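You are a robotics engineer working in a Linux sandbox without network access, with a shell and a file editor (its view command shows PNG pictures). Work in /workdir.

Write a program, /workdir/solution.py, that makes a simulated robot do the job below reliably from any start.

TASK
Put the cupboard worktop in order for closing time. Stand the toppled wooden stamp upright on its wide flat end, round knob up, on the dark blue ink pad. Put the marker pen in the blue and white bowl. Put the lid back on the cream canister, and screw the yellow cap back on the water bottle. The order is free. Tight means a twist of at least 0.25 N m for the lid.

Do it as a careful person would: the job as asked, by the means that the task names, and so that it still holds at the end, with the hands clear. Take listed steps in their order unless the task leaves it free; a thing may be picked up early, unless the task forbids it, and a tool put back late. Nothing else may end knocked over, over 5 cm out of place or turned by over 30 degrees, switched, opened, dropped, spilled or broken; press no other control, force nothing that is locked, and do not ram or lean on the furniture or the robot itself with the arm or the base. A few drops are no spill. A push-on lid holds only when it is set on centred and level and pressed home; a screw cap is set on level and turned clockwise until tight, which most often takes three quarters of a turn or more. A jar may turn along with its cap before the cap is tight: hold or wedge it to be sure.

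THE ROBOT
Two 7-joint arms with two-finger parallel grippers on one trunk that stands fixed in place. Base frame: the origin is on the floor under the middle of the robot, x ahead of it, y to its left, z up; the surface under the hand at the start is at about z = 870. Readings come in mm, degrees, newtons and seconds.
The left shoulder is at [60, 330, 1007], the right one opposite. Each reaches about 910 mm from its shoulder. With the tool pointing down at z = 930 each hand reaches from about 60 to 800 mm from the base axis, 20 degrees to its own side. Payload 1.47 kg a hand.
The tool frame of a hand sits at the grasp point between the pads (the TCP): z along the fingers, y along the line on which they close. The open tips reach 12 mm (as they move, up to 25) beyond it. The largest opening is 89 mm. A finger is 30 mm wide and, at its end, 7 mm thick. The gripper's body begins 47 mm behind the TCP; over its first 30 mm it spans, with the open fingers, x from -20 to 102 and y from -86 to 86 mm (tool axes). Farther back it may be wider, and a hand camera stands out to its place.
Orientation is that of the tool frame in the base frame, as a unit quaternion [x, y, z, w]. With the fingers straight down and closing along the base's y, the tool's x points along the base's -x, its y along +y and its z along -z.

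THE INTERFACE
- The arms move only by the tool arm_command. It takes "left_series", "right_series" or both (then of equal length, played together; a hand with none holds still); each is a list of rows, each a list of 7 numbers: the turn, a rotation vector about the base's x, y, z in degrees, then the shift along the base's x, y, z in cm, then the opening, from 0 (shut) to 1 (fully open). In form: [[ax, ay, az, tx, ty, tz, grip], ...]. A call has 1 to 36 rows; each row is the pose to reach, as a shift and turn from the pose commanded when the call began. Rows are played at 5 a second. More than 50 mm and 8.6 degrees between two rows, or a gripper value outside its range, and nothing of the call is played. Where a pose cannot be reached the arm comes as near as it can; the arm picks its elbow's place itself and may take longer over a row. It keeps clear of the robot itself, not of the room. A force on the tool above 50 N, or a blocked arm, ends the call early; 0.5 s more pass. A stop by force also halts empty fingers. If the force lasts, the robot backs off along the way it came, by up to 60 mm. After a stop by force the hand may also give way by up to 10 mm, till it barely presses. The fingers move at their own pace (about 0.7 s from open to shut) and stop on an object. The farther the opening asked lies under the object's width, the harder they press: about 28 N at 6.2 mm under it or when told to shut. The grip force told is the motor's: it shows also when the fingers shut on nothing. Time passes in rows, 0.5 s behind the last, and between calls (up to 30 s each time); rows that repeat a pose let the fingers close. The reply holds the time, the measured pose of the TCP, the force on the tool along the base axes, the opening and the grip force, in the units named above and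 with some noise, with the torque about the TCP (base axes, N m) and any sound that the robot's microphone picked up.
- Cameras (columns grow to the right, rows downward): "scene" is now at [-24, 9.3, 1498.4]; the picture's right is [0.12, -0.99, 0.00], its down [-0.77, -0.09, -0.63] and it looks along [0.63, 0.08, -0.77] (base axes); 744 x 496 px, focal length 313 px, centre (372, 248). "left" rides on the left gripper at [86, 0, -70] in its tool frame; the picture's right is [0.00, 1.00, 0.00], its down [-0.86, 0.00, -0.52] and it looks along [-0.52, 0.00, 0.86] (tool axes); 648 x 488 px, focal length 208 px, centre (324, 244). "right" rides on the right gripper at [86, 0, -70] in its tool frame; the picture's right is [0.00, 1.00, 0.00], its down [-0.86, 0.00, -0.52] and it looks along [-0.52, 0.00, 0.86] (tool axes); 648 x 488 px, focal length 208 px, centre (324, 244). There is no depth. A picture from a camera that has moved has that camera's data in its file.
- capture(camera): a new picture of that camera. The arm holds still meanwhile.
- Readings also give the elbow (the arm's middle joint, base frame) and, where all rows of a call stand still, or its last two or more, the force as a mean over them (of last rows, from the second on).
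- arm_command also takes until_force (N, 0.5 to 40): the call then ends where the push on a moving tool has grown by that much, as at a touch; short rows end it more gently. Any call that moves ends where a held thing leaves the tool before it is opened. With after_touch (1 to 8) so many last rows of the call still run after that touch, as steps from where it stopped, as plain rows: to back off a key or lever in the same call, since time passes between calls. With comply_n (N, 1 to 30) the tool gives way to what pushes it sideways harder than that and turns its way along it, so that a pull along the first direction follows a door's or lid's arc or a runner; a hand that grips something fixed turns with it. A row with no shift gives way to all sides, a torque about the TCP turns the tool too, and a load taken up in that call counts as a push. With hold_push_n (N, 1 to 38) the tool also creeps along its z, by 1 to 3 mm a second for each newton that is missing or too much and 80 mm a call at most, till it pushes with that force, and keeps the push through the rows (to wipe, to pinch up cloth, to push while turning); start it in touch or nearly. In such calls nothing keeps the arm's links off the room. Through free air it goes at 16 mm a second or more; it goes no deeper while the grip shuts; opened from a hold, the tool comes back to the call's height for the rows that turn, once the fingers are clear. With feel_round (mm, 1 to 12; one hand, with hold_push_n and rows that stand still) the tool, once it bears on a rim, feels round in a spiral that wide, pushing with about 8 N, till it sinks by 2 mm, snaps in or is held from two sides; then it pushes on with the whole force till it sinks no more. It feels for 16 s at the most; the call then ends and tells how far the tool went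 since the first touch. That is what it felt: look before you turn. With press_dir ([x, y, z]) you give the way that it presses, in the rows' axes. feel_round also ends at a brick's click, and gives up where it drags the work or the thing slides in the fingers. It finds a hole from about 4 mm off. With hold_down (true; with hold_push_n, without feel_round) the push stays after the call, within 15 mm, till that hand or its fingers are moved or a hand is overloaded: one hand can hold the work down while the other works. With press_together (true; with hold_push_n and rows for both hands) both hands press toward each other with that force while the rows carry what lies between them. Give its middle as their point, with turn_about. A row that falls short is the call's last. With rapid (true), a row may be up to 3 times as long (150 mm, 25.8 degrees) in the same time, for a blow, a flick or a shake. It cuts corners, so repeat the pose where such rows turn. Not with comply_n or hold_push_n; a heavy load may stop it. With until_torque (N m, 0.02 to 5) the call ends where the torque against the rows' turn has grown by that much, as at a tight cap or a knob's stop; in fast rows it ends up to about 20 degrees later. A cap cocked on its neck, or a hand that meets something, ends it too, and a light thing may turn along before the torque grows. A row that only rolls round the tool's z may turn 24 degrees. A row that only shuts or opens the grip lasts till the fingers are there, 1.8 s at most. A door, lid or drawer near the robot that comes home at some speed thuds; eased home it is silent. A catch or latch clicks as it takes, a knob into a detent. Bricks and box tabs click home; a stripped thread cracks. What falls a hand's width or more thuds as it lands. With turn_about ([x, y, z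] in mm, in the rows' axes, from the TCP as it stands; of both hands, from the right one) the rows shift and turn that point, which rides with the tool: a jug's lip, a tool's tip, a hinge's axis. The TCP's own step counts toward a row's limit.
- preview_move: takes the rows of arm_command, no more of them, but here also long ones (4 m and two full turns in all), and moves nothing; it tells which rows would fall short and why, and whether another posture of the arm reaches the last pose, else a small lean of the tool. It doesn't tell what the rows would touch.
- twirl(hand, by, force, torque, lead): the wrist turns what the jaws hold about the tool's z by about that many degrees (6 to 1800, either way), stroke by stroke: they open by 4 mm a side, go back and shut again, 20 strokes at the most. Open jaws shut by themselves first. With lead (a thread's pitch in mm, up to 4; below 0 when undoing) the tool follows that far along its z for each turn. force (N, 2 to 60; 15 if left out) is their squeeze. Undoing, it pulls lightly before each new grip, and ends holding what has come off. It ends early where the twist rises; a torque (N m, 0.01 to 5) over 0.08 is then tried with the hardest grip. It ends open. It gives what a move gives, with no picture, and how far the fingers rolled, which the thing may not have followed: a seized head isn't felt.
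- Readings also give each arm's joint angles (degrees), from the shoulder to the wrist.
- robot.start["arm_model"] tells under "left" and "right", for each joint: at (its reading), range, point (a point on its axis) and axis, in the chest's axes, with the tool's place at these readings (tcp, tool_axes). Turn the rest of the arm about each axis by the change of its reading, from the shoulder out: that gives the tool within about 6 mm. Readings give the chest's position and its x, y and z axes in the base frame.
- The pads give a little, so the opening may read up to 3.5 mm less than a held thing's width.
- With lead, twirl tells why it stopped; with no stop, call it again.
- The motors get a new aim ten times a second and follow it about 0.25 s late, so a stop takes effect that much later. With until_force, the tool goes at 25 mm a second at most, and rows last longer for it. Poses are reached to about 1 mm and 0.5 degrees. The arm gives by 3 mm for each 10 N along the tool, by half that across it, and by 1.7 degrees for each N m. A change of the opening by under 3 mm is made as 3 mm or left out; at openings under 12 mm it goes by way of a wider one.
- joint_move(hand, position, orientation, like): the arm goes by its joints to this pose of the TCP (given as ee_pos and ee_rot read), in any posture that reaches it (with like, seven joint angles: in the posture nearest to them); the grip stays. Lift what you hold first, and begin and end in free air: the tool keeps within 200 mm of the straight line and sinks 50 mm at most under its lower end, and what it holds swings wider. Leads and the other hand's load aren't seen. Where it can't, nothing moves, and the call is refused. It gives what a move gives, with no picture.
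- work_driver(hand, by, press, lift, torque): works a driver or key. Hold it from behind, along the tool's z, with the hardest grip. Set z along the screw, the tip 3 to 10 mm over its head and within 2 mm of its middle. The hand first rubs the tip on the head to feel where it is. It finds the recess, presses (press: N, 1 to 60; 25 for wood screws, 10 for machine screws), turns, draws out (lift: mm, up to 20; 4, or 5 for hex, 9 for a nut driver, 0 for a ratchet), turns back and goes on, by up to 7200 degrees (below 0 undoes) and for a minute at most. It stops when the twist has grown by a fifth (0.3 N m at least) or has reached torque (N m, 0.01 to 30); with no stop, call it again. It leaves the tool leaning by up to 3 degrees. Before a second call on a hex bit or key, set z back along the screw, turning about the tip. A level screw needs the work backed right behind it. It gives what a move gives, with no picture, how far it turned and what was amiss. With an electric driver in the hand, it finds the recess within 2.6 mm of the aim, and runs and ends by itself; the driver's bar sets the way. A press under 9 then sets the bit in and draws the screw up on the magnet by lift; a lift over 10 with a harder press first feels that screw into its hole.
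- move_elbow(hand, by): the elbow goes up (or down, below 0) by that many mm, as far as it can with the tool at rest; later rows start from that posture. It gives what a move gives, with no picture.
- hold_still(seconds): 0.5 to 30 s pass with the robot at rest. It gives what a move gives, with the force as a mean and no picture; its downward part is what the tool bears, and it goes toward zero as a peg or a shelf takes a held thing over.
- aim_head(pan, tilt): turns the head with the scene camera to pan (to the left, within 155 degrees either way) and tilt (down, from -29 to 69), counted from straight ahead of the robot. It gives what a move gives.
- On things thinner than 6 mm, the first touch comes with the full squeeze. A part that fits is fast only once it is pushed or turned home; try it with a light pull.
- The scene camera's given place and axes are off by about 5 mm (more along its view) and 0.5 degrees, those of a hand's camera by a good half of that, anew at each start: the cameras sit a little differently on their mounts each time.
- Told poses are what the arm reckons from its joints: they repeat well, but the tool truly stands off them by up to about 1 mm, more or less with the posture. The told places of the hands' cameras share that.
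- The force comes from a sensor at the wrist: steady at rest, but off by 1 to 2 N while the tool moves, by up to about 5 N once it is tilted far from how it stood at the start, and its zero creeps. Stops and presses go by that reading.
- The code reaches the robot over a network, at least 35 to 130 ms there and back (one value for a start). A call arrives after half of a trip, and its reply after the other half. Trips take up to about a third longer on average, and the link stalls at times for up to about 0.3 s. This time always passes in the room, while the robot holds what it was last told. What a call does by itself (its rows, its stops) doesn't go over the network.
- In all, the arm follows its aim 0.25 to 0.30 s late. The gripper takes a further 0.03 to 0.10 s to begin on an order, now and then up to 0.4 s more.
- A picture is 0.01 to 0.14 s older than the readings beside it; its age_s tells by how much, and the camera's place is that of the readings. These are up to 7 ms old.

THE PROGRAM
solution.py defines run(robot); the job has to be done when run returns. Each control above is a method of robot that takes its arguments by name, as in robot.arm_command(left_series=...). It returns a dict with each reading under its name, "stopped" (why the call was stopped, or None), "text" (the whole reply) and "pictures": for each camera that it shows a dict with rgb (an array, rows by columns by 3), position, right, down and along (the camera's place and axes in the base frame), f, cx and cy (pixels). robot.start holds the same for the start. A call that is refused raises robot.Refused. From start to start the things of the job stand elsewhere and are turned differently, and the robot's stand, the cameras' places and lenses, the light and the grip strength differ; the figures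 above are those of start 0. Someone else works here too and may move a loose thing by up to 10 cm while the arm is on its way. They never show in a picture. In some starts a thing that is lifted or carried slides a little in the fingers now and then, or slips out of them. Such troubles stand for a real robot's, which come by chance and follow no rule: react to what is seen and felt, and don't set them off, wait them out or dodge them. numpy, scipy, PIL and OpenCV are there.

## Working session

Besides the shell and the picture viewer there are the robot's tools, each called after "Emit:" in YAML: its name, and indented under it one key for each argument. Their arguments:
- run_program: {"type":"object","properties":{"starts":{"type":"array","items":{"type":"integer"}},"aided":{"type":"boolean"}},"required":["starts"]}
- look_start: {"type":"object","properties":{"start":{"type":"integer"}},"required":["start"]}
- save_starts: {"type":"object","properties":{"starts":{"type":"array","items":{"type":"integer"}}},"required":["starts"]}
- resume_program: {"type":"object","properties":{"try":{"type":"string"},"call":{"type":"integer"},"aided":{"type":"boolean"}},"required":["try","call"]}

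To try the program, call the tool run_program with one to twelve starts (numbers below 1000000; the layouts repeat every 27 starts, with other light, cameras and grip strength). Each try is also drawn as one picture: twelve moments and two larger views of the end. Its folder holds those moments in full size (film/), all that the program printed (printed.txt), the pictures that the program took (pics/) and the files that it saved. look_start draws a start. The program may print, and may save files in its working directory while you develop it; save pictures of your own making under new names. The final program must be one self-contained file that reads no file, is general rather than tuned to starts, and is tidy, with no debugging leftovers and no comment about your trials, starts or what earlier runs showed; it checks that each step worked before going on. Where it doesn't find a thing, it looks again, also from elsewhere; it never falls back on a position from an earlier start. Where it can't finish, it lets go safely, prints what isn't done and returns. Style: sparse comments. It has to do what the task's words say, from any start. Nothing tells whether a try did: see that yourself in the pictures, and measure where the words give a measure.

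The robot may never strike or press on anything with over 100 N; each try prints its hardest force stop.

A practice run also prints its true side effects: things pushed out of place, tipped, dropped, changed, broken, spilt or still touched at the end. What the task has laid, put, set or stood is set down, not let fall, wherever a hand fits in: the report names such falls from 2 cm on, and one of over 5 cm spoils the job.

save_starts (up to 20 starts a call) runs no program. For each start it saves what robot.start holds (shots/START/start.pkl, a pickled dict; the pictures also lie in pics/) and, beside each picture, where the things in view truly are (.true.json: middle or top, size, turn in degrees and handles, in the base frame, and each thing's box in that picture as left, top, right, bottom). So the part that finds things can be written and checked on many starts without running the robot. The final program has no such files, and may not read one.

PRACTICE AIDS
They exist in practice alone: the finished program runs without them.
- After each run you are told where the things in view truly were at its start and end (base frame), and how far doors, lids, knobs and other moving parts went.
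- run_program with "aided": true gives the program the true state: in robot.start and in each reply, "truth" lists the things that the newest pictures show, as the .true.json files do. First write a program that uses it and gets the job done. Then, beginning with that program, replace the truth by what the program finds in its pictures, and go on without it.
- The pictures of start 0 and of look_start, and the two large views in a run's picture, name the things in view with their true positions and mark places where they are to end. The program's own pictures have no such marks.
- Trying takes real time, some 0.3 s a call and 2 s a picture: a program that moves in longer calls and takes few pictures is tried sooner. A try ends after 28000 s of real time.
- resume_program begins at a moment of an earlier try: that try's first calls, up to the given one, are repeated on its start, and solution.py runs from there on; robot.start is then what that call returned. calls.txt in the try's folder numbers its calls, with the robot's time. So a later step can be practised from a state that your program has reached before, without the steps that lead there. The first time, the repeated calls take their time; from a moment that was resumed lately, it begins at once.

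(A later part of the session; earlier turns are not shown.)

```bash
cd /workdir && cat src/40_arm.py src/45_plan.py src/48_tasks.py
```

```text
# ---------------------------------------------------------------- the robot's body

def gripper_parts(opening):
    """Convex parts of a gripper in its tool frame, as its own camera sees them."""
    half, tip = opening / 2, tip_depth(opening)
    parts = [lattice((-30, 27), (-52, 52), (-48, -66))]
    for s in (-1, 1):
        pad = lattice((-15, 15), (s * half, s * (half + 8)), [tip])
        heel = lattice((-15, 15), (s * half, s * (half + 16)), [tip - 40])
        joint = lattice((-15, 15), (s * (half + 2), s * (half + 40)), [tip - 58])
        root = lattice((-15, 15), (s * 10, s * (half / 2 + 66)), [-80])
        parts += [np.vstack(pair) for pair in ((pad, heel), (heel, joint), (joint, root))]
    return parts


def finger_corners(opening):
    half = opening / 2
    return lattice((-15, 15), (-half - 7, -half, half, half + 7), [tip_depth(opening)])


def gripper_balls(opening):
    """Balls (x, y, z, radius) in the tool frame that cover a gripper; the fingertips come first."""
    half, tip = opening / 2, tip_depth(opening)
    rows = [(x, s * (half + 3.5), tip - 5, 5) for s in (-1, 1) for x in (-10, 0, 10)]
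    for s in (-1, 1):
        rows += [(-7, s * (half + 6), tip - 19, 9), (7, s * (half + 6), tip - 19, 9),
                 (0, s * (half + 9), tip - 38, 16), (0, s * (half + 26), tip - 60, 16),
                 (0, s * (half / 2 + 48), -76, 17), (0, s * 25, -72, 26), (0, s * 17, -106, 38)]
    rows += [(86, 0, -70, 24), (62, 0, -100, 18), (0, 0, -150, 43), (0, 0, -195, 46), (0, 0, -242, 48)]
    return np.array(rows, float)


def solid_distance(solid, points):
    if solid[0] == "box":
        return np.linalg.norm(np.maximum(np.maximum(solid[1] - points, points - solid[2]), 0), axis=-1)
    out, up = np.hypot(points[..., 0], points[..., 1]), points[..., 2]
    if solid[0] == "post":
        return np.hypot(np.maximum(out - solid[1], 0), np.maximum(np.maximum(solid[2] - up, up - solid[3]), 0))
    gaps = []
    for (r0, z0), (r1, z1) in zip(solid[1][:-1], solid[1][1:]):
        t = np.clip(((out - r0) * (r1 - r0) + (up - z0) * (z1 - z0)) / ((r1 - r0) ** 2 + (z1 - z0) ** 2), 0, 1)
        gaps.append(np.hypot(out - r0 - t * (r1 - r0), up - z0 - t * (z1 - z0)))
    return np.min(gaps, 0)


def cover(name):
    """Balls that cover a thing while it is carried."""
    if name == "lid":
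        return np.c_[lathe([(40, 14)], 8), np.full(8, 19.0)]
    if name == "pen":
        return np.c_[lattice(np.linspace(-59, 59, 8), [0], [0]), np.full(8, 10.0)]
    if name == "stamp":
        return np.array([(-17, 0, 12, 19), (17, 0, 12, 19), (0, 0, 61, 16)], float)
    return np.array([(0, 0, 10, CAP_R)])


class Room:
    """What an arm has to keep clear of."""

    def __init__(self, things, wall=np.inf, balls=np.zeros((0, 4))):
        self.things, self.wall, self.balls = things, wall, balls

    def gap(self, points, radii, skip=()):
        gap = np.minimum(self.wall - points[..., 0], 740 - np.abs(points[..., 1]))
        gap = np.minimum(gap, np.hypot(points[..., 0] + 70, points[..., 1]) - 90)
        for name, pose in self.things.items():
            near = np.linalg.norm(points - pose.p, axis=-1) < 400
            if name not in skip and near.any():
                local = pose.inverse()(points[near])
                gap[near] = np.min([gap[near]] + [solid_distance(s, local) for s in KINDS[name].solids], 0)
        flat, centres = points.reshape(-1, 3), self.balls[:, :3]
        squares = (flat ** 2).sum(1)[:, None] + (centres ** 2).sum(1) - 2 * flat @ centres.T
        others = (np.sqrt(np.maximum(squares, 0)) - self.balls[:, 3]).min(1, initial=999).reshape(gap.shape)
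        return np.minimum(gap, others - 8) - radii


class Arm:
    """Kinematics of one arm, for many postures at once."""

    def __init__(self, model, chest):
        self.home, self.limits = np.array(model["at"]), np.array(model["range"])
        self.points = chest(model["point"])
        self.axes = np.array(model["axis"]) @ chest.R.T
        self.axes /= np.linalg.norm(self.axes, axis=1, keepdims=True)
        self.tool = Pose(chest(model["tcp"]),
                         Rotation.from_matrix(chest.R @ np.array(model["tool_axes"]).T).as_matrix())
        self.cross = np.array([np.cross(axis, np.eye(3)).T for axis in self.axes])

    def chain(self, q):
        angles = np.radians(q - self.home)[..., None, None]
        turns = np.eye(3) + np.sin(angles) * self.cross + (1 - np.cos(angles)) * (self.cross @ self.cross)
        R, shift, points, axes = np.eye(3), np.zeros((len(q), 3)), [], []
        for i in range(7):
            points.append(R @ self.points[i] + shift)
            R = R @ turns[:, i]
            axes.append(R @ self.axes[i])
            shift = points[-1] - R @ self.points[i]
        return R @ self.tool.p + shift, R @ self.tool.R, np.stack(points, 1), np.stack(axes, 1)

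    def step(self, q, p, R, damping=4.0):
        """The smallest change of the joints toward a pose, as the controller makes it."""
        tcp, now, points, axes = self.chain(q)
        jacobian = np.concatenate([np.cross(axes, tcp[:, None] - points), 200 * axes], 2)
        error = np.c_[p - tcp, 200 * np.radians(turn_between(now, R))]
        square = np.swapaxes(jacobian, 1, 2) @ jacobian + damping * np.eye(6)
        return np.degrees(jacobian @ np.linalg.solve(square, error[..., None]))[..., 0], np.linalg.norm(error, axis=1)

    def postures(self, p, R, rng):
        """A posture for each pose, from scattered elbow-up guesses."""
        ahead = bearing((p - self.points[0]).T) * np.sign(self.axes[0, 2])
        q = rng.uniform([-40, -30, -45, 70, -150, 10, -170], [40, 30, 45, 150, 150, 110, 170], (len(p), 7))
        q[:, 0] += ahead
        for i in range(36):
            change = self.step(q, p, R, 2000.0 if i < 20 else 4.0)[0]
            q += change * np.minimum(1, 25 / (np.abs(change).max(1, keepdims=True) + 1e-9))
            q[:, 4::2] = wrap(q[:, 4::2])
            q[:, :4] = np.clip(q[:, :4], self.limits[:4, 0], self.limits[:4, 1])
        return q

    def reach(self, p, R):
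        """How far from the shoulder the wrist has to be at the least."""
        away = p - 247 * R[..., 2] - self.points[0]
        along = np.sum(away * R[..., 2], -1)
        return np.hypot(along, np.sqrt(np.maximum(np.sum(away ** 2, -1) - along ** 2, 0)) - 76)

    @staticmethod
    def links(points, axes):
        """Centres and radii of balls that cover the arm from its shoulder to its wrist."""
        shoulder, elbow, wrist = points[:, 1], points[:, 3], points[:, 4]
        line = axes[:, 4] * np.sum((wrist - elbow) * axes[:, 4], 1, keepdims=True)
        centres = [shoulder + (elbow - shoulder) * t for t in (0.0, 0.35, 0.7, 1.0)]
        centres += [wrist - line * t for t in (0.82, 0.62, 0.42, 0.22)]
        centres += [wrist + axes[:, 5] * d for d in (-30, 30)]
        return np.stack(centres, 1), np.array([80, 75, 72, 72, 56, 52, 52, 54, 48, 48], float)

    def balls(self, q, opening):
        tcp, R, points, axes = self.chain(np.array([q], float))
        centres, radii = self.links(points, axes)
        hand = gripper_balls(opening)
        base = [(*(self.points[0] - EZ * d), 66) for d in (80, 160)]
        return np.vstack([np.c_[centres[0], radii], np.c_[Pose(tcp[0], R[0])(hand[:, :3]), hand[:, 3]], base])


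# ---------------------------------------------------------------- planning

# A route is a list of tool poses, of which the first is approached from above. A task offers routes
# by (cost, key); its fingers stand at `opening`, or at `width` on the thing, and may come at what `touch`
# names. A plan's `lead` lists the poses up to the route; given a `posture`, the third is reached by the joints.
Load = namedtuple("Load", "name grasp width source", defaults=(None,))
Task = namedtuple("Task", "options route opening width touch load", defaults=(SPAN, SPAN, (), None))
Plan = namedtuple("Plan", "cost hand key lead posture final")
HIGH = TOP + 345.0


def without(task, key):
    return task._replace(options=[option for option in task.options if option[1] != key])


def stack(routes):
    return np.array([[w.p for w in r] for r in routes]), np.array([[w.R for w in r] for r in routes])


def subdivide(places, turns, size=30.0):
    """The poses along straight legs, each with the number of its leg, for many routes of equal length."""
    yield 0, places[:, 0], turns[:, 0]
    for i in range(places.shape[1] - 1):
        shift, turn = places[:, i + 1] - places[:, i], turn_between(turns[:, i], turns[:, i + 1])
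        count = int(np.ceil(max(np.linalg.norm(shift, axis=1).max() / size,
                                np.linalg.norm(turn, axis=1).max() * 2.5 / size)))
        for t in np.arange(1, count + 1) / max(count, 1):
            yield i, places[:, i] + shift * t, spin(turn * t) @ turns[:, i]


def hand_gap(room, task, p, R):
    """The room that is left round the gripper and its load; fingertips may come nearer."""
    def placed(points):
        return p[:, None] + points[:, :3] @ np.swapaxes(R, 1, 2)
    balls = gripper_balls(task.opening)
    points = placed(balls)
    gap = np.minimum(room.gap(points, balls[:, 3], task.touch), points[..., 2] - balls[:, 3] - TOP + 3)
    gap[:, :6] += 3
    gap = gap.min(1)
    if gap.min() < 20:
        corners = placed(np.vstack([finger_corners(task.opening), finger_corners(task.width)]))
        gap = np.minimum(gap, room.gap(corners, 0, task.touch).min(1) + 1)
    if task.load:
        balls = cover(task.load.name)
        points = placed(task.load.grasp(balls[:, :3]))
        gap = np.minimum(gap, room.gap(points, balls[:, 3], (*task.touch, "bowl")).min(1) + 3)
    return gap


def body_gap(arm, room, task, q):
    tcp, R, points, axes = arm.chain(q)
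    centres, radii = arm.links(points, axes)
    links = np.minimum(room.gap(centres[:, 3:], radii[3:]), centres[:, 3:, 2] - radii[3:] - TOP - 10).min(1)
    hand = tcp[:, None] + np.array([(0, 0, -20), (0, 0, -110), (86, 0, -70), (0, 0, -210)]) @ np.swapaxes(R, 1, 2)
    own = np.concatenate([centres[:, :3], centres[:, :1] - EZ * 110], 1)
    folded = np.linalg.norm(np.concatenate([hand, centres[:, -2:]], 1)[:, :, None] - own[:, None], axis=3)
    return np.minimum(np.minimum(links - 6, folded.min((1, 2)) - 138), hand_gap(room, task, tcp, R))


def tightness(gap):
    return np.where(gap < 2, np.inf, 60 * np.exp(-np.maximum(gap, 0) / 7))


def rehearse(arm, room, task, q, routes, leaving=None):
    """Follows routes from postures q: the cost of each (infinite if it fails) and its last posture.

    Given `leaving`, the fingers keep that opening for two legs, and the start may be a tight place.
    """
    places, turns = stack(routes)
    # A leg of about half a turn might be taken either way round.
    half_turn = (np.sum(turns[:, 1:] * turns[:, :-1], (2, 3)) < -0.96).any(1)
    cost, worst, ease = np.where(half_turn, np.inf, 0.0), np.full(len(q), 99.0), np.full(len(q), 99.0)
    alive, q = np.arange(len(q)), q.copy()
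    for count, (leg, p, R) in enumerate(subdivide(places, turns)):
        moved = 0
        for _ in range(3):
            change, error = arm.step(q[alive], p[alive], R[alive])
            q[alive] += change
            moved = moved + change
        early = leaving is not None and leg < 2
        gap = body_gap(arm, room, task._replace(opening=leaving, width=leaving) if early else task, q[alive])
        margin = np.minimum(q[alive] - arm.limits[:, 0], arm.limits[:, 1] - q[alive]).min(1)
        if count == 0:
            first_gap, first_margin = gap.min(), margin.min()
        if leaving is not None and count < 3:
            gap, margin = gap + max(0, 12 - first_gap), margin + max(0, 8 - first_margin)
        worst[alive], ease[alive] = np.minimum(worst[alive], gap), np.minimum(ease[alive], margin)
        cost[alive] += (0.006 * np.abs(moved).sum(1) + 0.02 * np.maximum(np.abs(moved).max(1) - 14, 0) ** 2
                        + 1.5 * np.exp(-np.maximum(gap, 0) / 12))
        failed = (gap < 2) | (margin < 3) | (error > 1.0)
        cost[alive[failed]] = np.inf
        alive = alive[~failed]
        if not len(alive):
            break
    twisted = 0.05 * np.abs(q[:, 2]) + 0.15 * np.maximum(np.abs(q[:, 1]) - 50, 0)
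    return cost + tightness(worst) + 25 * np.exp(-np.maximum(ease, 0) / 9) + twisted, q


def swing_cost(arm, room, task, start, goals):
    """The cost of going to each posture by the joints."""
    path = start + np.linspace(0, 1, 16)[:, None, None] * (goals - start)
    gap = body_gap(arm, room, task, path.reshape(-1, 7)).reshape(16, -1).min(0)
    tcp = arm.chain(path.reshape(-1, 7))[0].reshape(16, -1, 3)
    stray = np.linalg.norm(tcp - np.linspace(tcp[0], tcp[-1], 16), axis=2).max(0)
    sink = np.minimum(tcp[0, :, 2], tcp[-1, :, 2]) - tcp[..., 2].min(0)
    cost = tightness(gap - 8) + 0.012 * np.abs(goals - start).sum(1)
    return np.where((stray < 170) & (sink < 40), cost, np.inf)


def extremes(arm, room, task, routes):
    """The least room for the hand and the longest reach on each route."""
    gap, reach = np.full(len(routes), 99.0), np.zeros(len(routes))
    for _, p, R in subdivide(*stack(routes), size=20.0):
        gap, reach = np.minimum(gap, hand_gap(room, task, p, R)), np.maximum(reach, arm.reach(p, R))
    return gap, reach


def shortlist(arm, room, task):
    """The options whose routes are in reach and leave room for the hand, the best first."""
    routes = [task.route(key) for _, key in task.options]
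    if not routes:
        return []
    cost = np.array([c for c, _ in task.options], float)
    gap, reach = extremes(arm, room, task, routes)
    rank = cost + tightness(gap) + np.where(reach > 642, np.inf, 0.25 * np.maximum(reach - 590, 0))
    return [(rank[i], cost[i], task.options[i][1], routes[i]) for i in np.argsort(rank) if np.isfinite(rank[i])]


def aloft(arm, pose, z):
    """A pose lifted to height z, and drawn in toward the shoulder as far as the reach demands."""
    spots = at_height(pose.p, max(z, pose.p[2])) - np.arange(0, 300, 10)[:, None] * heading(
        bearing(pose.p - arm.points[0]))
    return Pose(spots[np.argmax(arm.reach(spots, pose.R) <= max(610, arm.reach(*pose)))], pose.R)


def way_up(arm, room, task, q, opening):
    """The best way from posture q up into free air: its three poses, its cost and its last posture."""
    here = Pose(*(part[0] for part in arm.chain(q[None])[:2]))
    exits = [(0, here), (8, aloft(arm, here, here.p[2] + 70)), (8, backed(here, 60)), (12, backed(here, 130))]
    tries = list(product(exits, (0, 100, 200)))
    ways = [[here, out, aloft(arm, out, HIGH - less)] for (_, out), less in tries]
    costs, finals = rehearse(arm, room, task, np.tile(q, (len(ways), 1)), ways, opening)
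    k = np.argmin(costs + [extra + less / 2 for (extra, _), less in tries])
    return ways[k], costs[k], finals[k]


def plan(hand, arm, room, task, q=None, opening=SPAN):
    """The best way from posture q to one of a task's routes, or None; without q, the best route."""
    rng = np.random.default_rng(0)
    listed, best = shortlist(arm, room, task), None
    if q is not None:
        (here, out, raised), rise, risen = way_up(arm, room, task, q, opening)
    for first in range(0, min(len(listed), 240), 24):
        batch = listed[first:first + 24]
        if best and batch[0][0] > best.cost - 15:
            break
        tries = [item for item in batch for _ in range(10)]
        ways = [way for *_, route in batch for way in [[aloft(arm, route[0], HIGH), *route]] * 10]
        places, turns = stack(ways)
        postures = arm.postures(places[:, 0], turns[:, 0], rng)
        costs, finals = rehearse(arm, room, task, postures, ways)
        costs += [item[1] for item in tries]
        fine = np.isfinite(costs)
        if q is not None and fine.any():
            costs[fine] += swing_cost(arm, room, task, risen, postures[fine])
            costs += rise / 3 + (40 if task.load else 4)
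        k = np.argmin(costs)
        lead = None if q is None else [out, raised, *ways[k][:2]]
        plans = [Plan(costs[k], hand, tries[k][2], lead, postures[k], finals[k])]
        if q is not None:
            tries, ways = list(product(batch, (0, 60, 130, 210, 300))), []
            for (*_, route), lift in tries:
                level = max(here.p[2], route[0].p[2])
                level = max(level, min(level + lift, HIGH + 40))
                ways.append([here, out, aloft(arm, out, level), aloft(arm, route[0], level), *route])
            costs, finals = rehearse(arm, room, task, np.tile(q, (len(ways), 1)), ways, opening)
            costs += [item[1] + lift * (0.02 if task.load else 0.005) for item, lift in tries]
            k = np.argmin(costs)
            plans.append(Plan(costs[k], hand, tries[k][0][2], ways[k][1:5], None, finals[k]))
        best = cheapest(plans + [best])
    return best


def cheapest(plans):
    return min((p for p in plans if p and np.isfinite(p.cost)), key=lambda p: p.cost, default=None)


# ---------------------------------------------------------------- routes for the steps

ROUND = range(0, 360, 15)


def pointing_down(yaw):
    return spin(EZ * yaw) @ DOWN


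def pinch(point, R, openings, floor):
    """The tool pose that gets the pads as far round `point` as the floor allows, and how far that is."""
    corners = np.vstack([finger_corners(w) for w in openings]) @ R.T
    tip = tip_depth(openings[-1])
    room = point[2] - floor + (corners[:, 2] - tip * R[2, 2]).min()
    side = np.sign(R[2, 0])
    steps = lattice(np.arange(0, 12.1, 0.5), [0], np.arange(-9, 13.1, 0.5))
    spots = steps * [-side, 0, -1] + [0, 0, tip]
    fits = (spots @ R[2] - tip * R[2, 2]) <= room
    bite = np.where(fits, np.minimum(15 - steps[:, 0], steps[:, 2]) - 0.05 * steps[:, 0], -99)
    return Pose(point - R @ spots[np.argmax(bite)], R), bite.max()


def parking(hand):
    def route(yaw):
        return [Pose(np.array([420, 420 * SIDE[hand], TOP + 400]),
                     spin(EZ * (yaw - 90 * SIDE[hand])) @ spin(EY * -22) @ DOWN)]
    return Task([(abs(yaw) / 5, yaw) for yaw in (0, -15, 15)], route)


def drawing_back(hand, R, load):
    """Takes a hand out of the way without tipping it."""
    def route(key):
        x, y, yaw = key
        return [Pose(np.array([x, y * SIDE[hand], TOP + 370]), spin(EZ * yaw) @ R)]
    keys = product((460, 400, 520), (370, 310, 430), (0, -30, 30, -60, 60))
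    options = [(np.hypot(k[0] - 460, k[1] - 370) / 12 + abs(k[2]) / 10, k) for k in keys]
    return carrying(load, options, route, 0) if load else Task(options, route)


def looking_down(spot):
    def route(key):
        yaw, height = key
        R = pointing_down(yaw)
        return [Pose(at_height(spot, HIGH + height) - 30 * R[:, 0], R)]
    return Task([(k[1] / 10, k) for k in product(ROUND[::2], (10, 60))], route)


def carrying(load, options, route, slack, touch=()):
    """A task with a load, at the end of which the fingers open by `slack`."""
    return Task(options, route, load.width + slack, load.width, touch, load)


def taking_from_above(at, name, height, width, opening):
    """Fingers straight down round a cap or a knob, their tips `height` over the thing's foot."""
    def route(yaw):
        grasp = Pose(at[name].p + EZ * (height + tip_depth(width)), pointing_down(yaw))
        return [grasp.shifted(EZ * 65), grasp]
    return Task([(0, yaw) for yaw in ROUND], route, opening, width, (name,))


def taking_cap(at):
    return taking_from_above(at, "cap", 2.5, 2 * CAP_R, 54)


def taking_lid(at):
    return taking_from_above(at, "lid", LID_CROWN + 3, 20.5, 46)


def hop(shift):
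    """The steps of a shift along the top, lifted on the way by as much as its z says."""
    return shift * EZ, shift, shift * [1, 1, 0]


def holding_bottle(at, way, shift):
    """Level fingers that come down on both sides of the bottle."""
    def route(key):
        turn, height = key
        hold = Pose(at["bottle"].p + EZ * height, np.c_[EZ, heading(way + turn - 90), heading(way + turn)])
        over = backed(hold, 10).shifted(EZ * (238 - height))
        return [over, hold.shifted(EZ * 55), hold, *(hold.shifted(step) for step in hop(shift))]
    return Task([(abs(k[0]) / 7 + abs(k[1] - 112) / 3, k) for k in product((0, -7, 7), (112, 104, 118))],
                route, SPAN, BOTTLE_WAIST, ("bottle",))


def topping(at, load, rim, aside, level):
    """Brings a cap or a lid over its vessel, to the side at first so that the camera sees past it."""
    def route(yaw):
        R = pointing_down(yaw) @ level
        seat = Pose(at[HOMES[load.name]].p + EZ * rim - R @ load.grasp.p, R)
        view = seat.shifted(EZ * 42 - aside * heading(bearing(R[:, 0])))
        return [view, seat.shifted(EZ * 12), seat.shifted(-EZ * 16)]
    return carrying(load, [(0, yaw) for yaw in ROUND], route, 15, (HOMES[load.name],))


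def capping(at, load):
    return topping(at, load, BOTTLE_H, 25, np.eye(3))


def lidding(at, load):
    return topping(at, load, CANISTER_H, 60, spin(np.degrees(np.cross(load.grasp.R[:, 2], -EZ))))


def taking(name, grasp, keys, opening, width):
    """Comes at a thing along the fingers; `grasp` gives the pose and the cost for each key."""
    def route(key):
        pose = grasp(*key)[0]
        return [backed(pose, 68), pose]
    options = [(grasp(*key)[1], key) for key in keys]
    return Task([option for option in options if np.isfinite(option[0])], route, opening, width, (name,))


def shallowness(bite):
    return np.inf if bite < 3 else 0.6 * max(10 - bite, 0) ** 2


def taking_pen(at):
    def grasp(along, pitch, roll, flip):
        pen = at["pen"]
        R = pen.R @ spin(EX * roll) @ spin(EY * pitch) @ pointing_down(flip)
        pose, bite = pinch(pen(EX * along), R, (36, 2 * PEN_R), pen.p[2] - PEN_R + 2)
        return pose, abs(along) / 5 + abs(pitch) / 4 + abs(roll) + shallowness(bite + 1.5)
    return taking("pen", grasp, product((0, -22, 22, -44, 44), (0, -15, 15, -30, 30), (0, -7, 7), (0, 180)), 36, 17)


def pen_rest(slope):
    """Where the middle of a sloping pen lies lowest in the bowl: its distance off the axis and its height."""
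    line = np.linspace(PEN_R - PEN_HALF, PEN_HALF - PEN_R, 40)[:, None] * spin(EY * -slope)[:, 0]
    spots = lattice(np.arange(0, 34.0), [0], np.arange(45, 85.0))
    clear = solid_distance(("shell", BOWL_INSIDE), spots[:, None] + line).min(1) > PEN_R
    return min(spots[clear], key=lambda spot: spot[2] + 0.1 * spot[0])


def dropping_off_pen(at, load):
    rests = {slope: pen_rest(slope) for slope in (8, 20, 30)}
    unrolled = spin(EX * np.degrees(np.arctan2(-load.grasp.R[2, 1], -load.grasp.R[2, 2])))
    tool = Pose(np.zeros(3), unrolled) @ load.grasp.inverse()

    def route(key):
        way, slope, end, roll = key
        frame = Pose(at["bowl"].p, spin(EZ * way))
        pen = frame @ Pose(rests[slope] + EZ * 3, spin(EY * -slope) @ spin(EX * roll) @ spin(EZ * end))
        release = pen @ tool
        return [release.shifted(EZ * 62), release, backed(release, 45).shifted(EZ * 15)]
    keys = product(ROUND, rests, (0, 180), (0, -20, 20, -40, 40))
    return carrying(load, [(abs(k[1] - 20) / 3 + abs(k[3]) / 6, k) for k in keys], route, 17)


def taking_knob(at):
    """A hold on the stamp's knob; if it lies, the fingers lean toward the foot, so as to end up above the top."""
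    stamp = at["stamp"]

    def from_above(tilt, yaw):
        R = pointing_down(yaw) @ spin(EY * tilt)
        return Pose(stamp(KNOB) - R[:, 2] * (tip_depth(31) - 14), R), tilt / 3

    def across(tilt, roll, flip):
        R = spin(EZ * bearing(stamp.R[:, 2])) @ spin(EX * roll) @ spin(EY * tilt) @ pointing_down(flip)
        pose, bite = pinch(stamp(KNOB - EZ * 2), R, (48, 31), stamp(KNOB)[2] - 13)
        return pose, 6 + abs(tilt - 35) / 3 + abs(roll) / 3 + shallowness(bite)
    if stamp.lean < 30:
        return taking("stamp", from_above, product((0, 25), ROUND), 48, 31)
    return taking("stamp", across, product((10, 18, 26, 34, 42, 50), (0, -8, 8), (0, 180)), 48, 31)


def taking_foot(at):
    """A hold on both ends of the lying stamp's foot, with the fingertips short of its sole."""
    stamp = at["stamp"]

    def grasp(tilt, clearance, flip):
        frame = Pose(stamp.p, spin(EZ * bearing(stamp.R[:, 2])))
        R = spin(EY * tilt) @ pointing_down(flip)
        sine, cosine = np.sin(np.radians(tilt)), np.cos(np.radians(tilt))
        tips = np.array([3 + 15 * cosine, 0, clearance - 16 + 15 * sine])
        bite = 16 - tips[2] - (tips[0] - 11) * sine / cosine
        return frame @ Pose(tips - R[:, 2] * tip_depth(62), R), abs(tilt - 35) / 3 + shallowness(bite)
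    flat = abs(stamp.R[2, 1]) > 0.9
    return taking("stamp", grasp, product((14, 20, 26, 33, 40, 47), (4, 10, 15.5), (0, 180) if flat else ()), 77, 62)


def standing_stamp(at, load):
    def route(yaw):
        release = at["pad"] @ Pose(EZ * PAD_H, spin(EZ * yaw)) @ load.grasp.inverse()
        return [release.shifted(EZ * 40), release, backed(release, 60)]
    options = [(8 * abs(np.sin(np.radians(yaw))), yaw) for yaw in range(0, 360, 10)]
    return carrying(load, options, route, 17, ("pad",))


def putting_back(load):
    """Sets a thing down the way it lay, at or near the place that it came from."""
    def route(key):
        ahead, inward, yaw = key
        spot = load.source.p + [ahead, -inward * np.sign(load.source.p[1]), 0]
        release = Pose(spot, spin(EZ * yaw) @ load.source.R)
        return [release.shifted(EZ * 55), release.shifted(EZ * 10), backed(release, 60)]
    keys = product((0, 40, 80, 130), (0, 40, 80, 130), (0, -30, 30))
    return carrying(load, [(np.hypot(*k[:2]) / 4 + abs(k[2]) / 5, k) for k in keys], route, 17)
```

```bash
cd /workdir && cat src/50_worker.py
```

```text
# ---------------------------------------------------------------- moving and looking

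WORKTOP = (190, 880, -520, 460)
SPHERE = np.vstack([lathe([(0.7, -0.7), (1, 0), (0.7, 0.7)], 8), EZ, -EZ])
FINDING_ORDER = ("canister", "bowl", "lid", "pad", "roll", "spray", "cap", "bottle", "stamp", "pen")


def around(p, reach):
    return p[0] - reach, p[0] + reach, p[1] - reach, p[1] + reach


def differs(name, a, b, by):
    points = np.vstack([cue.points for cue in KINDS[name].cues if cue.sign > 0])
    if KINDS[name].symmetry != 360:
        points = points[:1] * 0
    return np.linalg.norm(a(points) - b(points), axis=1).max() > by


class Worker:
    """The robot, and what it knows of the worktop."""

    def __init__(self, robot):
        self.robot, self.state = robot, dict(robot.start)
        chest = Pose(np.array(self.state["chest position"]), np.array(self.state["chest axes"]).T)
        self.arms = {hand: Arm(self.state["arm_model"][hand], chest) for hand in HANDS}
        self.mounts = {camera: np.zeros(6) for camera in ("scene", *HANDS)}
        self.seats = {hand: self.tool(hand).inverse()(self.state["pictures"][hand]["position"]) for hand in HANDS}
        self.aims = {hand: self.tool(hand) for hand in HANDS}
        self.grips = dict.fromkeys(HANDS, SPAN)
        self.at, self.loads = {}, {}
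        self.placed, self.parked, self.calibrated = set(), set(), set()
        self.wall, self.sounds, self.bottle_lift, self.setbacks = np.inf, "", 0.0, 0

    def call(self, control, **arguments):
        try:
            reply = getattr(self.robot, control)(**arguments)
        except self.robot.Refused as refusal:
            raise Trouble(f"{control} was refused: {refusal}")
        self.state.update(reply)
        self.sounds += reply.get("heard", "") + " "
        return reply

    def tool(self, hand):
        return Pose(np.array(self.state[hand + "_ee_pos"], float),
                    Rotation.from_quat(self.state[hand + "_ee_rot"]).as_matrix())

    def joints(self, hand):
        return np.array(self.state[hand + "_joint angles"], float)

    def opening(self, hand):
        return self.state[hand + "_opening"]

    def held(self, hand):
        return self.tool(hand) @ self.loads[hand].grasp

    def play(self, hand, steps, **guards):
        grip = float(np.clip(self.grips[hand] / SPAN, 0, 1))
        rows = [[*map(float, turn), *map(float, shift / 10), grip] for turn, shift in steps]
        reply = self.call("arm_command", **{hand + "_series": rows}, **guards)
        aim = Pose(self.aims[hand].p + steps[-1][1], spin(steps[-1][0]) @ self.aims[hand].R)
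        short = any("out of reach" in key for key in reply) or not aim.near(self.tool(hand), 8, 3)
        lost = short or reply["stopped"] or "hold_push_n" in guards
        self.aims[hand] = self.tool(hand) if lost else aim
        self.check_load(hand)
        return reply

    def stand(self, hand, rows, **guards):
        return self.play(hand, [(0 * EZ, 0 * EZ)] * rows, **guards)

    def move(self, hand, goal, pace=40.0, feel=None):
        """Moves the tool straight to a pose, `pace` mm a row; with `feel` (N), tells whether a touch ended it."""
        self.parked.discard(hand)
        for _ in range(3):
            shift, turn = goal.p - self.aims[hand].p, turn_between(self.aims[hand].R, goal.R)
            size = max(np.linalg.norm(shift) / pace, np.linalg.norm(turn) / min(8, pace / 2))
            if size < 0.01:
                return False
            count = int(size) + 1
            steps = [(turn * t, shift * t) for t in np.minimum(np.arange(1, count + 2) / count, 1)[:36]]
            stopped = self.play(hand, steps, **({"until_force": feel} if feel else {}))["stopped"]
            if stopped and not feel:
                raise Trouble(f"the {hand} hand was stopped: {stopped}")
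            if stopped or (count <= 36 and goal.near(self.tool(hand), 8, 3)):
                return bool(stopped)
        raise Trouble(f"the {hand} hand fell short of its goal")

    def settle(self, hand, goal):
        for _ in range(3):
            if goal.near(self.tool(hand), 0.8, 0.6):
                break
            self.aims[hand] = self.tool(hand)
            self.move(hand, goal, 15)

    def spread(self, hand, opening):
        self.grips[hand] = opening
        self.stand(hand, 2)

    def check_load(self, hand):
        load = self.loads.get(hand)
        if load and self.opening(hand) < load.width / 2:
            del self.loads[hand]
            raise Trouble(f"the {load.name} slipped out of the fingers")

    def room(self, hand, skip=(), other=None):
        other = self.joints(OTHER[hand]) if other is None else other
        things = {name: pose for name, pose in self.at.items() if name not in skip}
        balls = self.arms[OTHER[hand]].balls(other, SPAN)
        balls[:4, 3] += 50  # The controller keeps this far from the other upper arm.
        return Room(things, self.wall, balls)

    def plan(self, hand, task):
        # After setbacks the choice is varied, as the same way might fail in the same way.
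        whims = np.random.default_rng(self.setbacks).uniform(0, 10 * min(self.setbacks, 3), len(task.options))
        task = task._replace(options=[(cost + whim, key) for (cost, key), whim in zip(task.options, whims)])
        return plan(hand, self.arms[hand], self.room(hand), task, self.joints(hand), self.opening(hand))

    def set_out(self, way, opening):
        """Follows a plan up to the pose over its route; False if the controller knows no such way."""
        hand, (out, raised, entry, _) = way.hand, way.lead
        pace = 28 if hand in self.loads else 42
        for pose in (out, raised):
            if np.linalg.norm(pose.p - self.tool(hand).p) > 8:
                self.move(hand, pose, pace)
        if hand not in self.loads:
            self.grips[hand] = opening
        if way.posture is None:
            self.move(hand, entry, pace)
            return True
        try:
            stopped = self.call("joint_move", hand=hand, position=entry.p.tolist(), like=way.posture.tolist(),
                                orientation=Rotation.from_matrix(entry.R).as_quat().tolist())["stopped"]
        except Trouble:
            return False
        self.parked.discard(hand)
        self.aims[hand] = self.tool(hand) if stopped else entry
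        self.stand(hand, 1)
        if stopped:
            raise Trouble(f"the {hand} arm was stopped: {stopped}")
        return True

    def go(self, hand, task):
        """Goes to the start of one of the task's routes and returns that route, or None if there is no way."""
        for _ in range(3):
            way = self.plan(hand, task)
            if way is None:
                break
            if self.set_out(way, task.opening):
                self.move(hand, way.lead[-1], 28)
                return task.route(way.key)
            task = without(task, way.key)
        return None

    def lift(self, hand, by):
        tool = self.aims[hand] = self.tool(hand)
        self.move(hand, aloft(self.arms[hand], tool, min(tool.p[2] + by, HIGH + 60)), 8, feel=12)

    def park(self, hand):
        for _ in range(6):
            load = self.loads.get(hand)
            if hand in self.parked or (not load and self.go(hand, parking(hand))):
                break
            if self.go(hand, drawing_back(hand, self.tool(hand).R, load)):
                if not load:
                    self.go(hand, parking(hand))
                break
            self.lift(hand, 50)
        else:
            raise Trouble(f"the {hand} arm has no free way back")
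        self.parked.add(hand)

    def view(self, camera, picture, target=None):
        """A picture without what the arms cover; given a target, without what they cover of that thing."""
        if camera in HANDS:
            picture = {**picture, "position": self.tool(camera)(self.seats[camera])}
        view, parts, depth = View(camera, picture, self.mounts[camera]), [], np.inf
        if target:
            depth = np.linalg.norm(self.at[target](KINDS[target].outlines[0].points.mean(0)) - view.told.p)
        for hand in HANDS:
            if hand == camera:
                parts += [self.tool(hand)(part) for part in gripper_parts(self.opening(hand))]
            else:
                balls = self.arms[hand].balls(self.joints(hand), self.opening(hand))
                parts += [b[:3] + b[3] * SPHERE for b in balls if np.linalg.norm(b[:3] - view.told.p) < depth]
        if camera in HANDS and camera not in self.calibrated and self.opening(camera) > SPAN - 0.6:
            self.calibrate(camera, view)
        return view.hiding(parts)

    def calibrate(self, hand, view):
        """Finds how a hand's camera sits on its mount from where it sees the open fingers."""
        if fit({"fingers": self.tool(hand)}, [view], [0] * 6, None, [hand], (12, 6, 3, 1.5))[1]["fingers"] > 0.45:
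            self.calibrated.add(hand)
        else:
            view.mount[:] = 0

    def look(self, camera, target=None):
        return self.view(camera, self.call("capture", camera=camera)["pictures"][camera], target)

    def past_loads(self, view):
        return view.hiding([self.held(hand)(np.vstack([o.points for o in KINDS[load.name].outlines]))
                            for hand, load in self.loads.items() if load.name != "bottle"])

    def find(self, name, views, area=WORKTOP, least=0.5):
        others = Room({n: pose for n, pose in self.at.items() if n != name and not self.together(n, name)})
        poses = search(name, views, area, TOP, others)
        if name in ("stamp", "cap", "pen") and "pad" in self.at:
            poses += [pose for pose in search(name, views, around(self.at["pad"].p, 80), TOP + PAD_H, others)
                      if np.all(np.abs(self.at["pad"].inverse()(pose(EZ * 15))[:2]) < (50, 35))]
        if name == "lid" and name in self.placed:
            poses += search(name, views, area, TOP + LID_SEAT, others)
        best, most = None, 0.0
        for pose in poses:
            fitted, quality = fit({name: pose}, views)
            value = score(name, fitted[name], views)[0]
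            if value > least and value * (0.5 + quality[name]) > most:
                best, most = fitted[name], value * (0.5 + quality[name])
        return best

    def together(self, a, b):
        return any({a, b} == {name, HOMES[name]} for name in self.placed)

    def loose(self):
        """The things that can be looked for; of two that are put together, one leads."""
        led = {"cap": "cap", "lid": "canister", "pen": "pen", "stamp": "stamp"}
        skip = [led[name] for name in self.placed] + [load.name for load in self.loads.values()]
        return [name for name in FINDING_ORDER if name not in skip]

    def note(self, name, pose):
        for other in self.at:
            if self.together(name, other):
                self.at[other] = self.at[other].shifted((pose.p - self.at[name].p) * [1, 1, 0])
        self.at[name] = pose

    def survey(self, views, names=None):
        """Finds things anew, and returns those that these views do not show."""
        missing = []
        for name in names or self.loose():
            pose = self.find(name, views)
            if pose:
                self.note(name, pose)
            else:
                missing.append(name)
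        backs = {"bowl": BOWL_R, "spray": 40, "lid": LID_R, "bottle": BOTTLE_R, "canister": CANISTER_R}
        self.wall = max([self.at[n].p[0] + size for n, size in backs.items() if n in self.at] + [740])
        return missing

    def refresh(self, views):
        """Follows up things that have left their places, and tells whether there were any."""
        changed = False
        for name in self.loose():
            value, seen = score(name, self.at[name], views) if name in self.at else (0, 0)
            if seen and value < 0.3:
                found = self.find(name, views, around(self.at[name].p, 140), 0.6)
                if found and differs(name, self.at[name], found, 12):
                    self.note(name, found)
                    changed = True
        return changed

    def locate(self, name, views, least=0.4):
        """Measures where a thing is from close by."""
        for pose in (self.at[name], None):
            pose = pose or self.find(name, views, around(self.at[name].p, 140), 0.4)
            if pose:
                poses, quality = fit({name: pose}, views, (30, 30, 0, 0, 0, 30))
                value, seen = score(name, poses[name], views)
                if quality[name] * (0.6 + (value if seen else 0.25)) > least:
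                    self.at[name] = poses[name]
                    return
        raise Trouble(f"the {name} is not where it was")

    def measure_load(self, hand, view):
        """Measures how the held thing sits between the pads: as it was taken, or else after sliding there."""
        load, tool = self.loads[hand], self.tool(hand)
        pads = backed(tool, 10 - tip_depth(load.width))
        turn = {"cap": 0.0, "lid": 1.0}.get(load.name, 0.5)
        for give, least in ((1, 0.4), (4, 0.25)):
            slack = (give, 1, 0.7 * give, 2 * turn, 3 * turn * give, 2 * turn)
            poses, quality = fit({load.name: tool @ load.grasp}, [view], slack, pads, reaches=(3 * give, 4, 3, 1.5))
            if quality[load.name] > least:
                self.loads[hand] = load._replace(grasp=tool.inverse() @ poses[load.name])
                return
        raise Trouble(f"the {load.name} does not sit in the fingers as it should")

    def look_down(self, spots):
        """Pictures from over each spot and over its mirror image."""
        views = []
        for hand in HANDS:
            for x, y in spots:
                if self.go(hand, looking_down((x, y * SIDE[hand]))):
                    views.append(self.look(hand))
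            self.park(hand)
        return views

    def overview(self):
        for hand in HANDS:
            self.park(hand)
        return [self.look(camera) for camera in self.mounts]

    def take_stock(self, first=False):
        """Looks over the whole worktop, and again from other places while something is missing."""
        views = self.overview()
        if first:
            self.survey(views)
        views += self.look_down([(450, 150)])
        if first:
            self.survey(views)
            marks = {n: self.at[n] for n in ("canister", "lid", "pad", "cap", "bottle") if n in self.at}
            fit(marks, views, cameras=["scene"], reaches=(14, 8, 4, 3))
        missing = self.survey(views)
        for spots in ([(545, 170), (330, 110)], [(545, 360), (340, 330)]):
            if set(missing) - {"roll"}:
                views = self.look_down(spots)
                missing = self.survey(views, missing) if views else missing

    def get_ready(self):
        self.survey([self.view(*item) for item in self.robot.start["pictures"].items()])
        self.call("aim_head", pan=0, tilt=48)
        self.take_stock(first=True)
```

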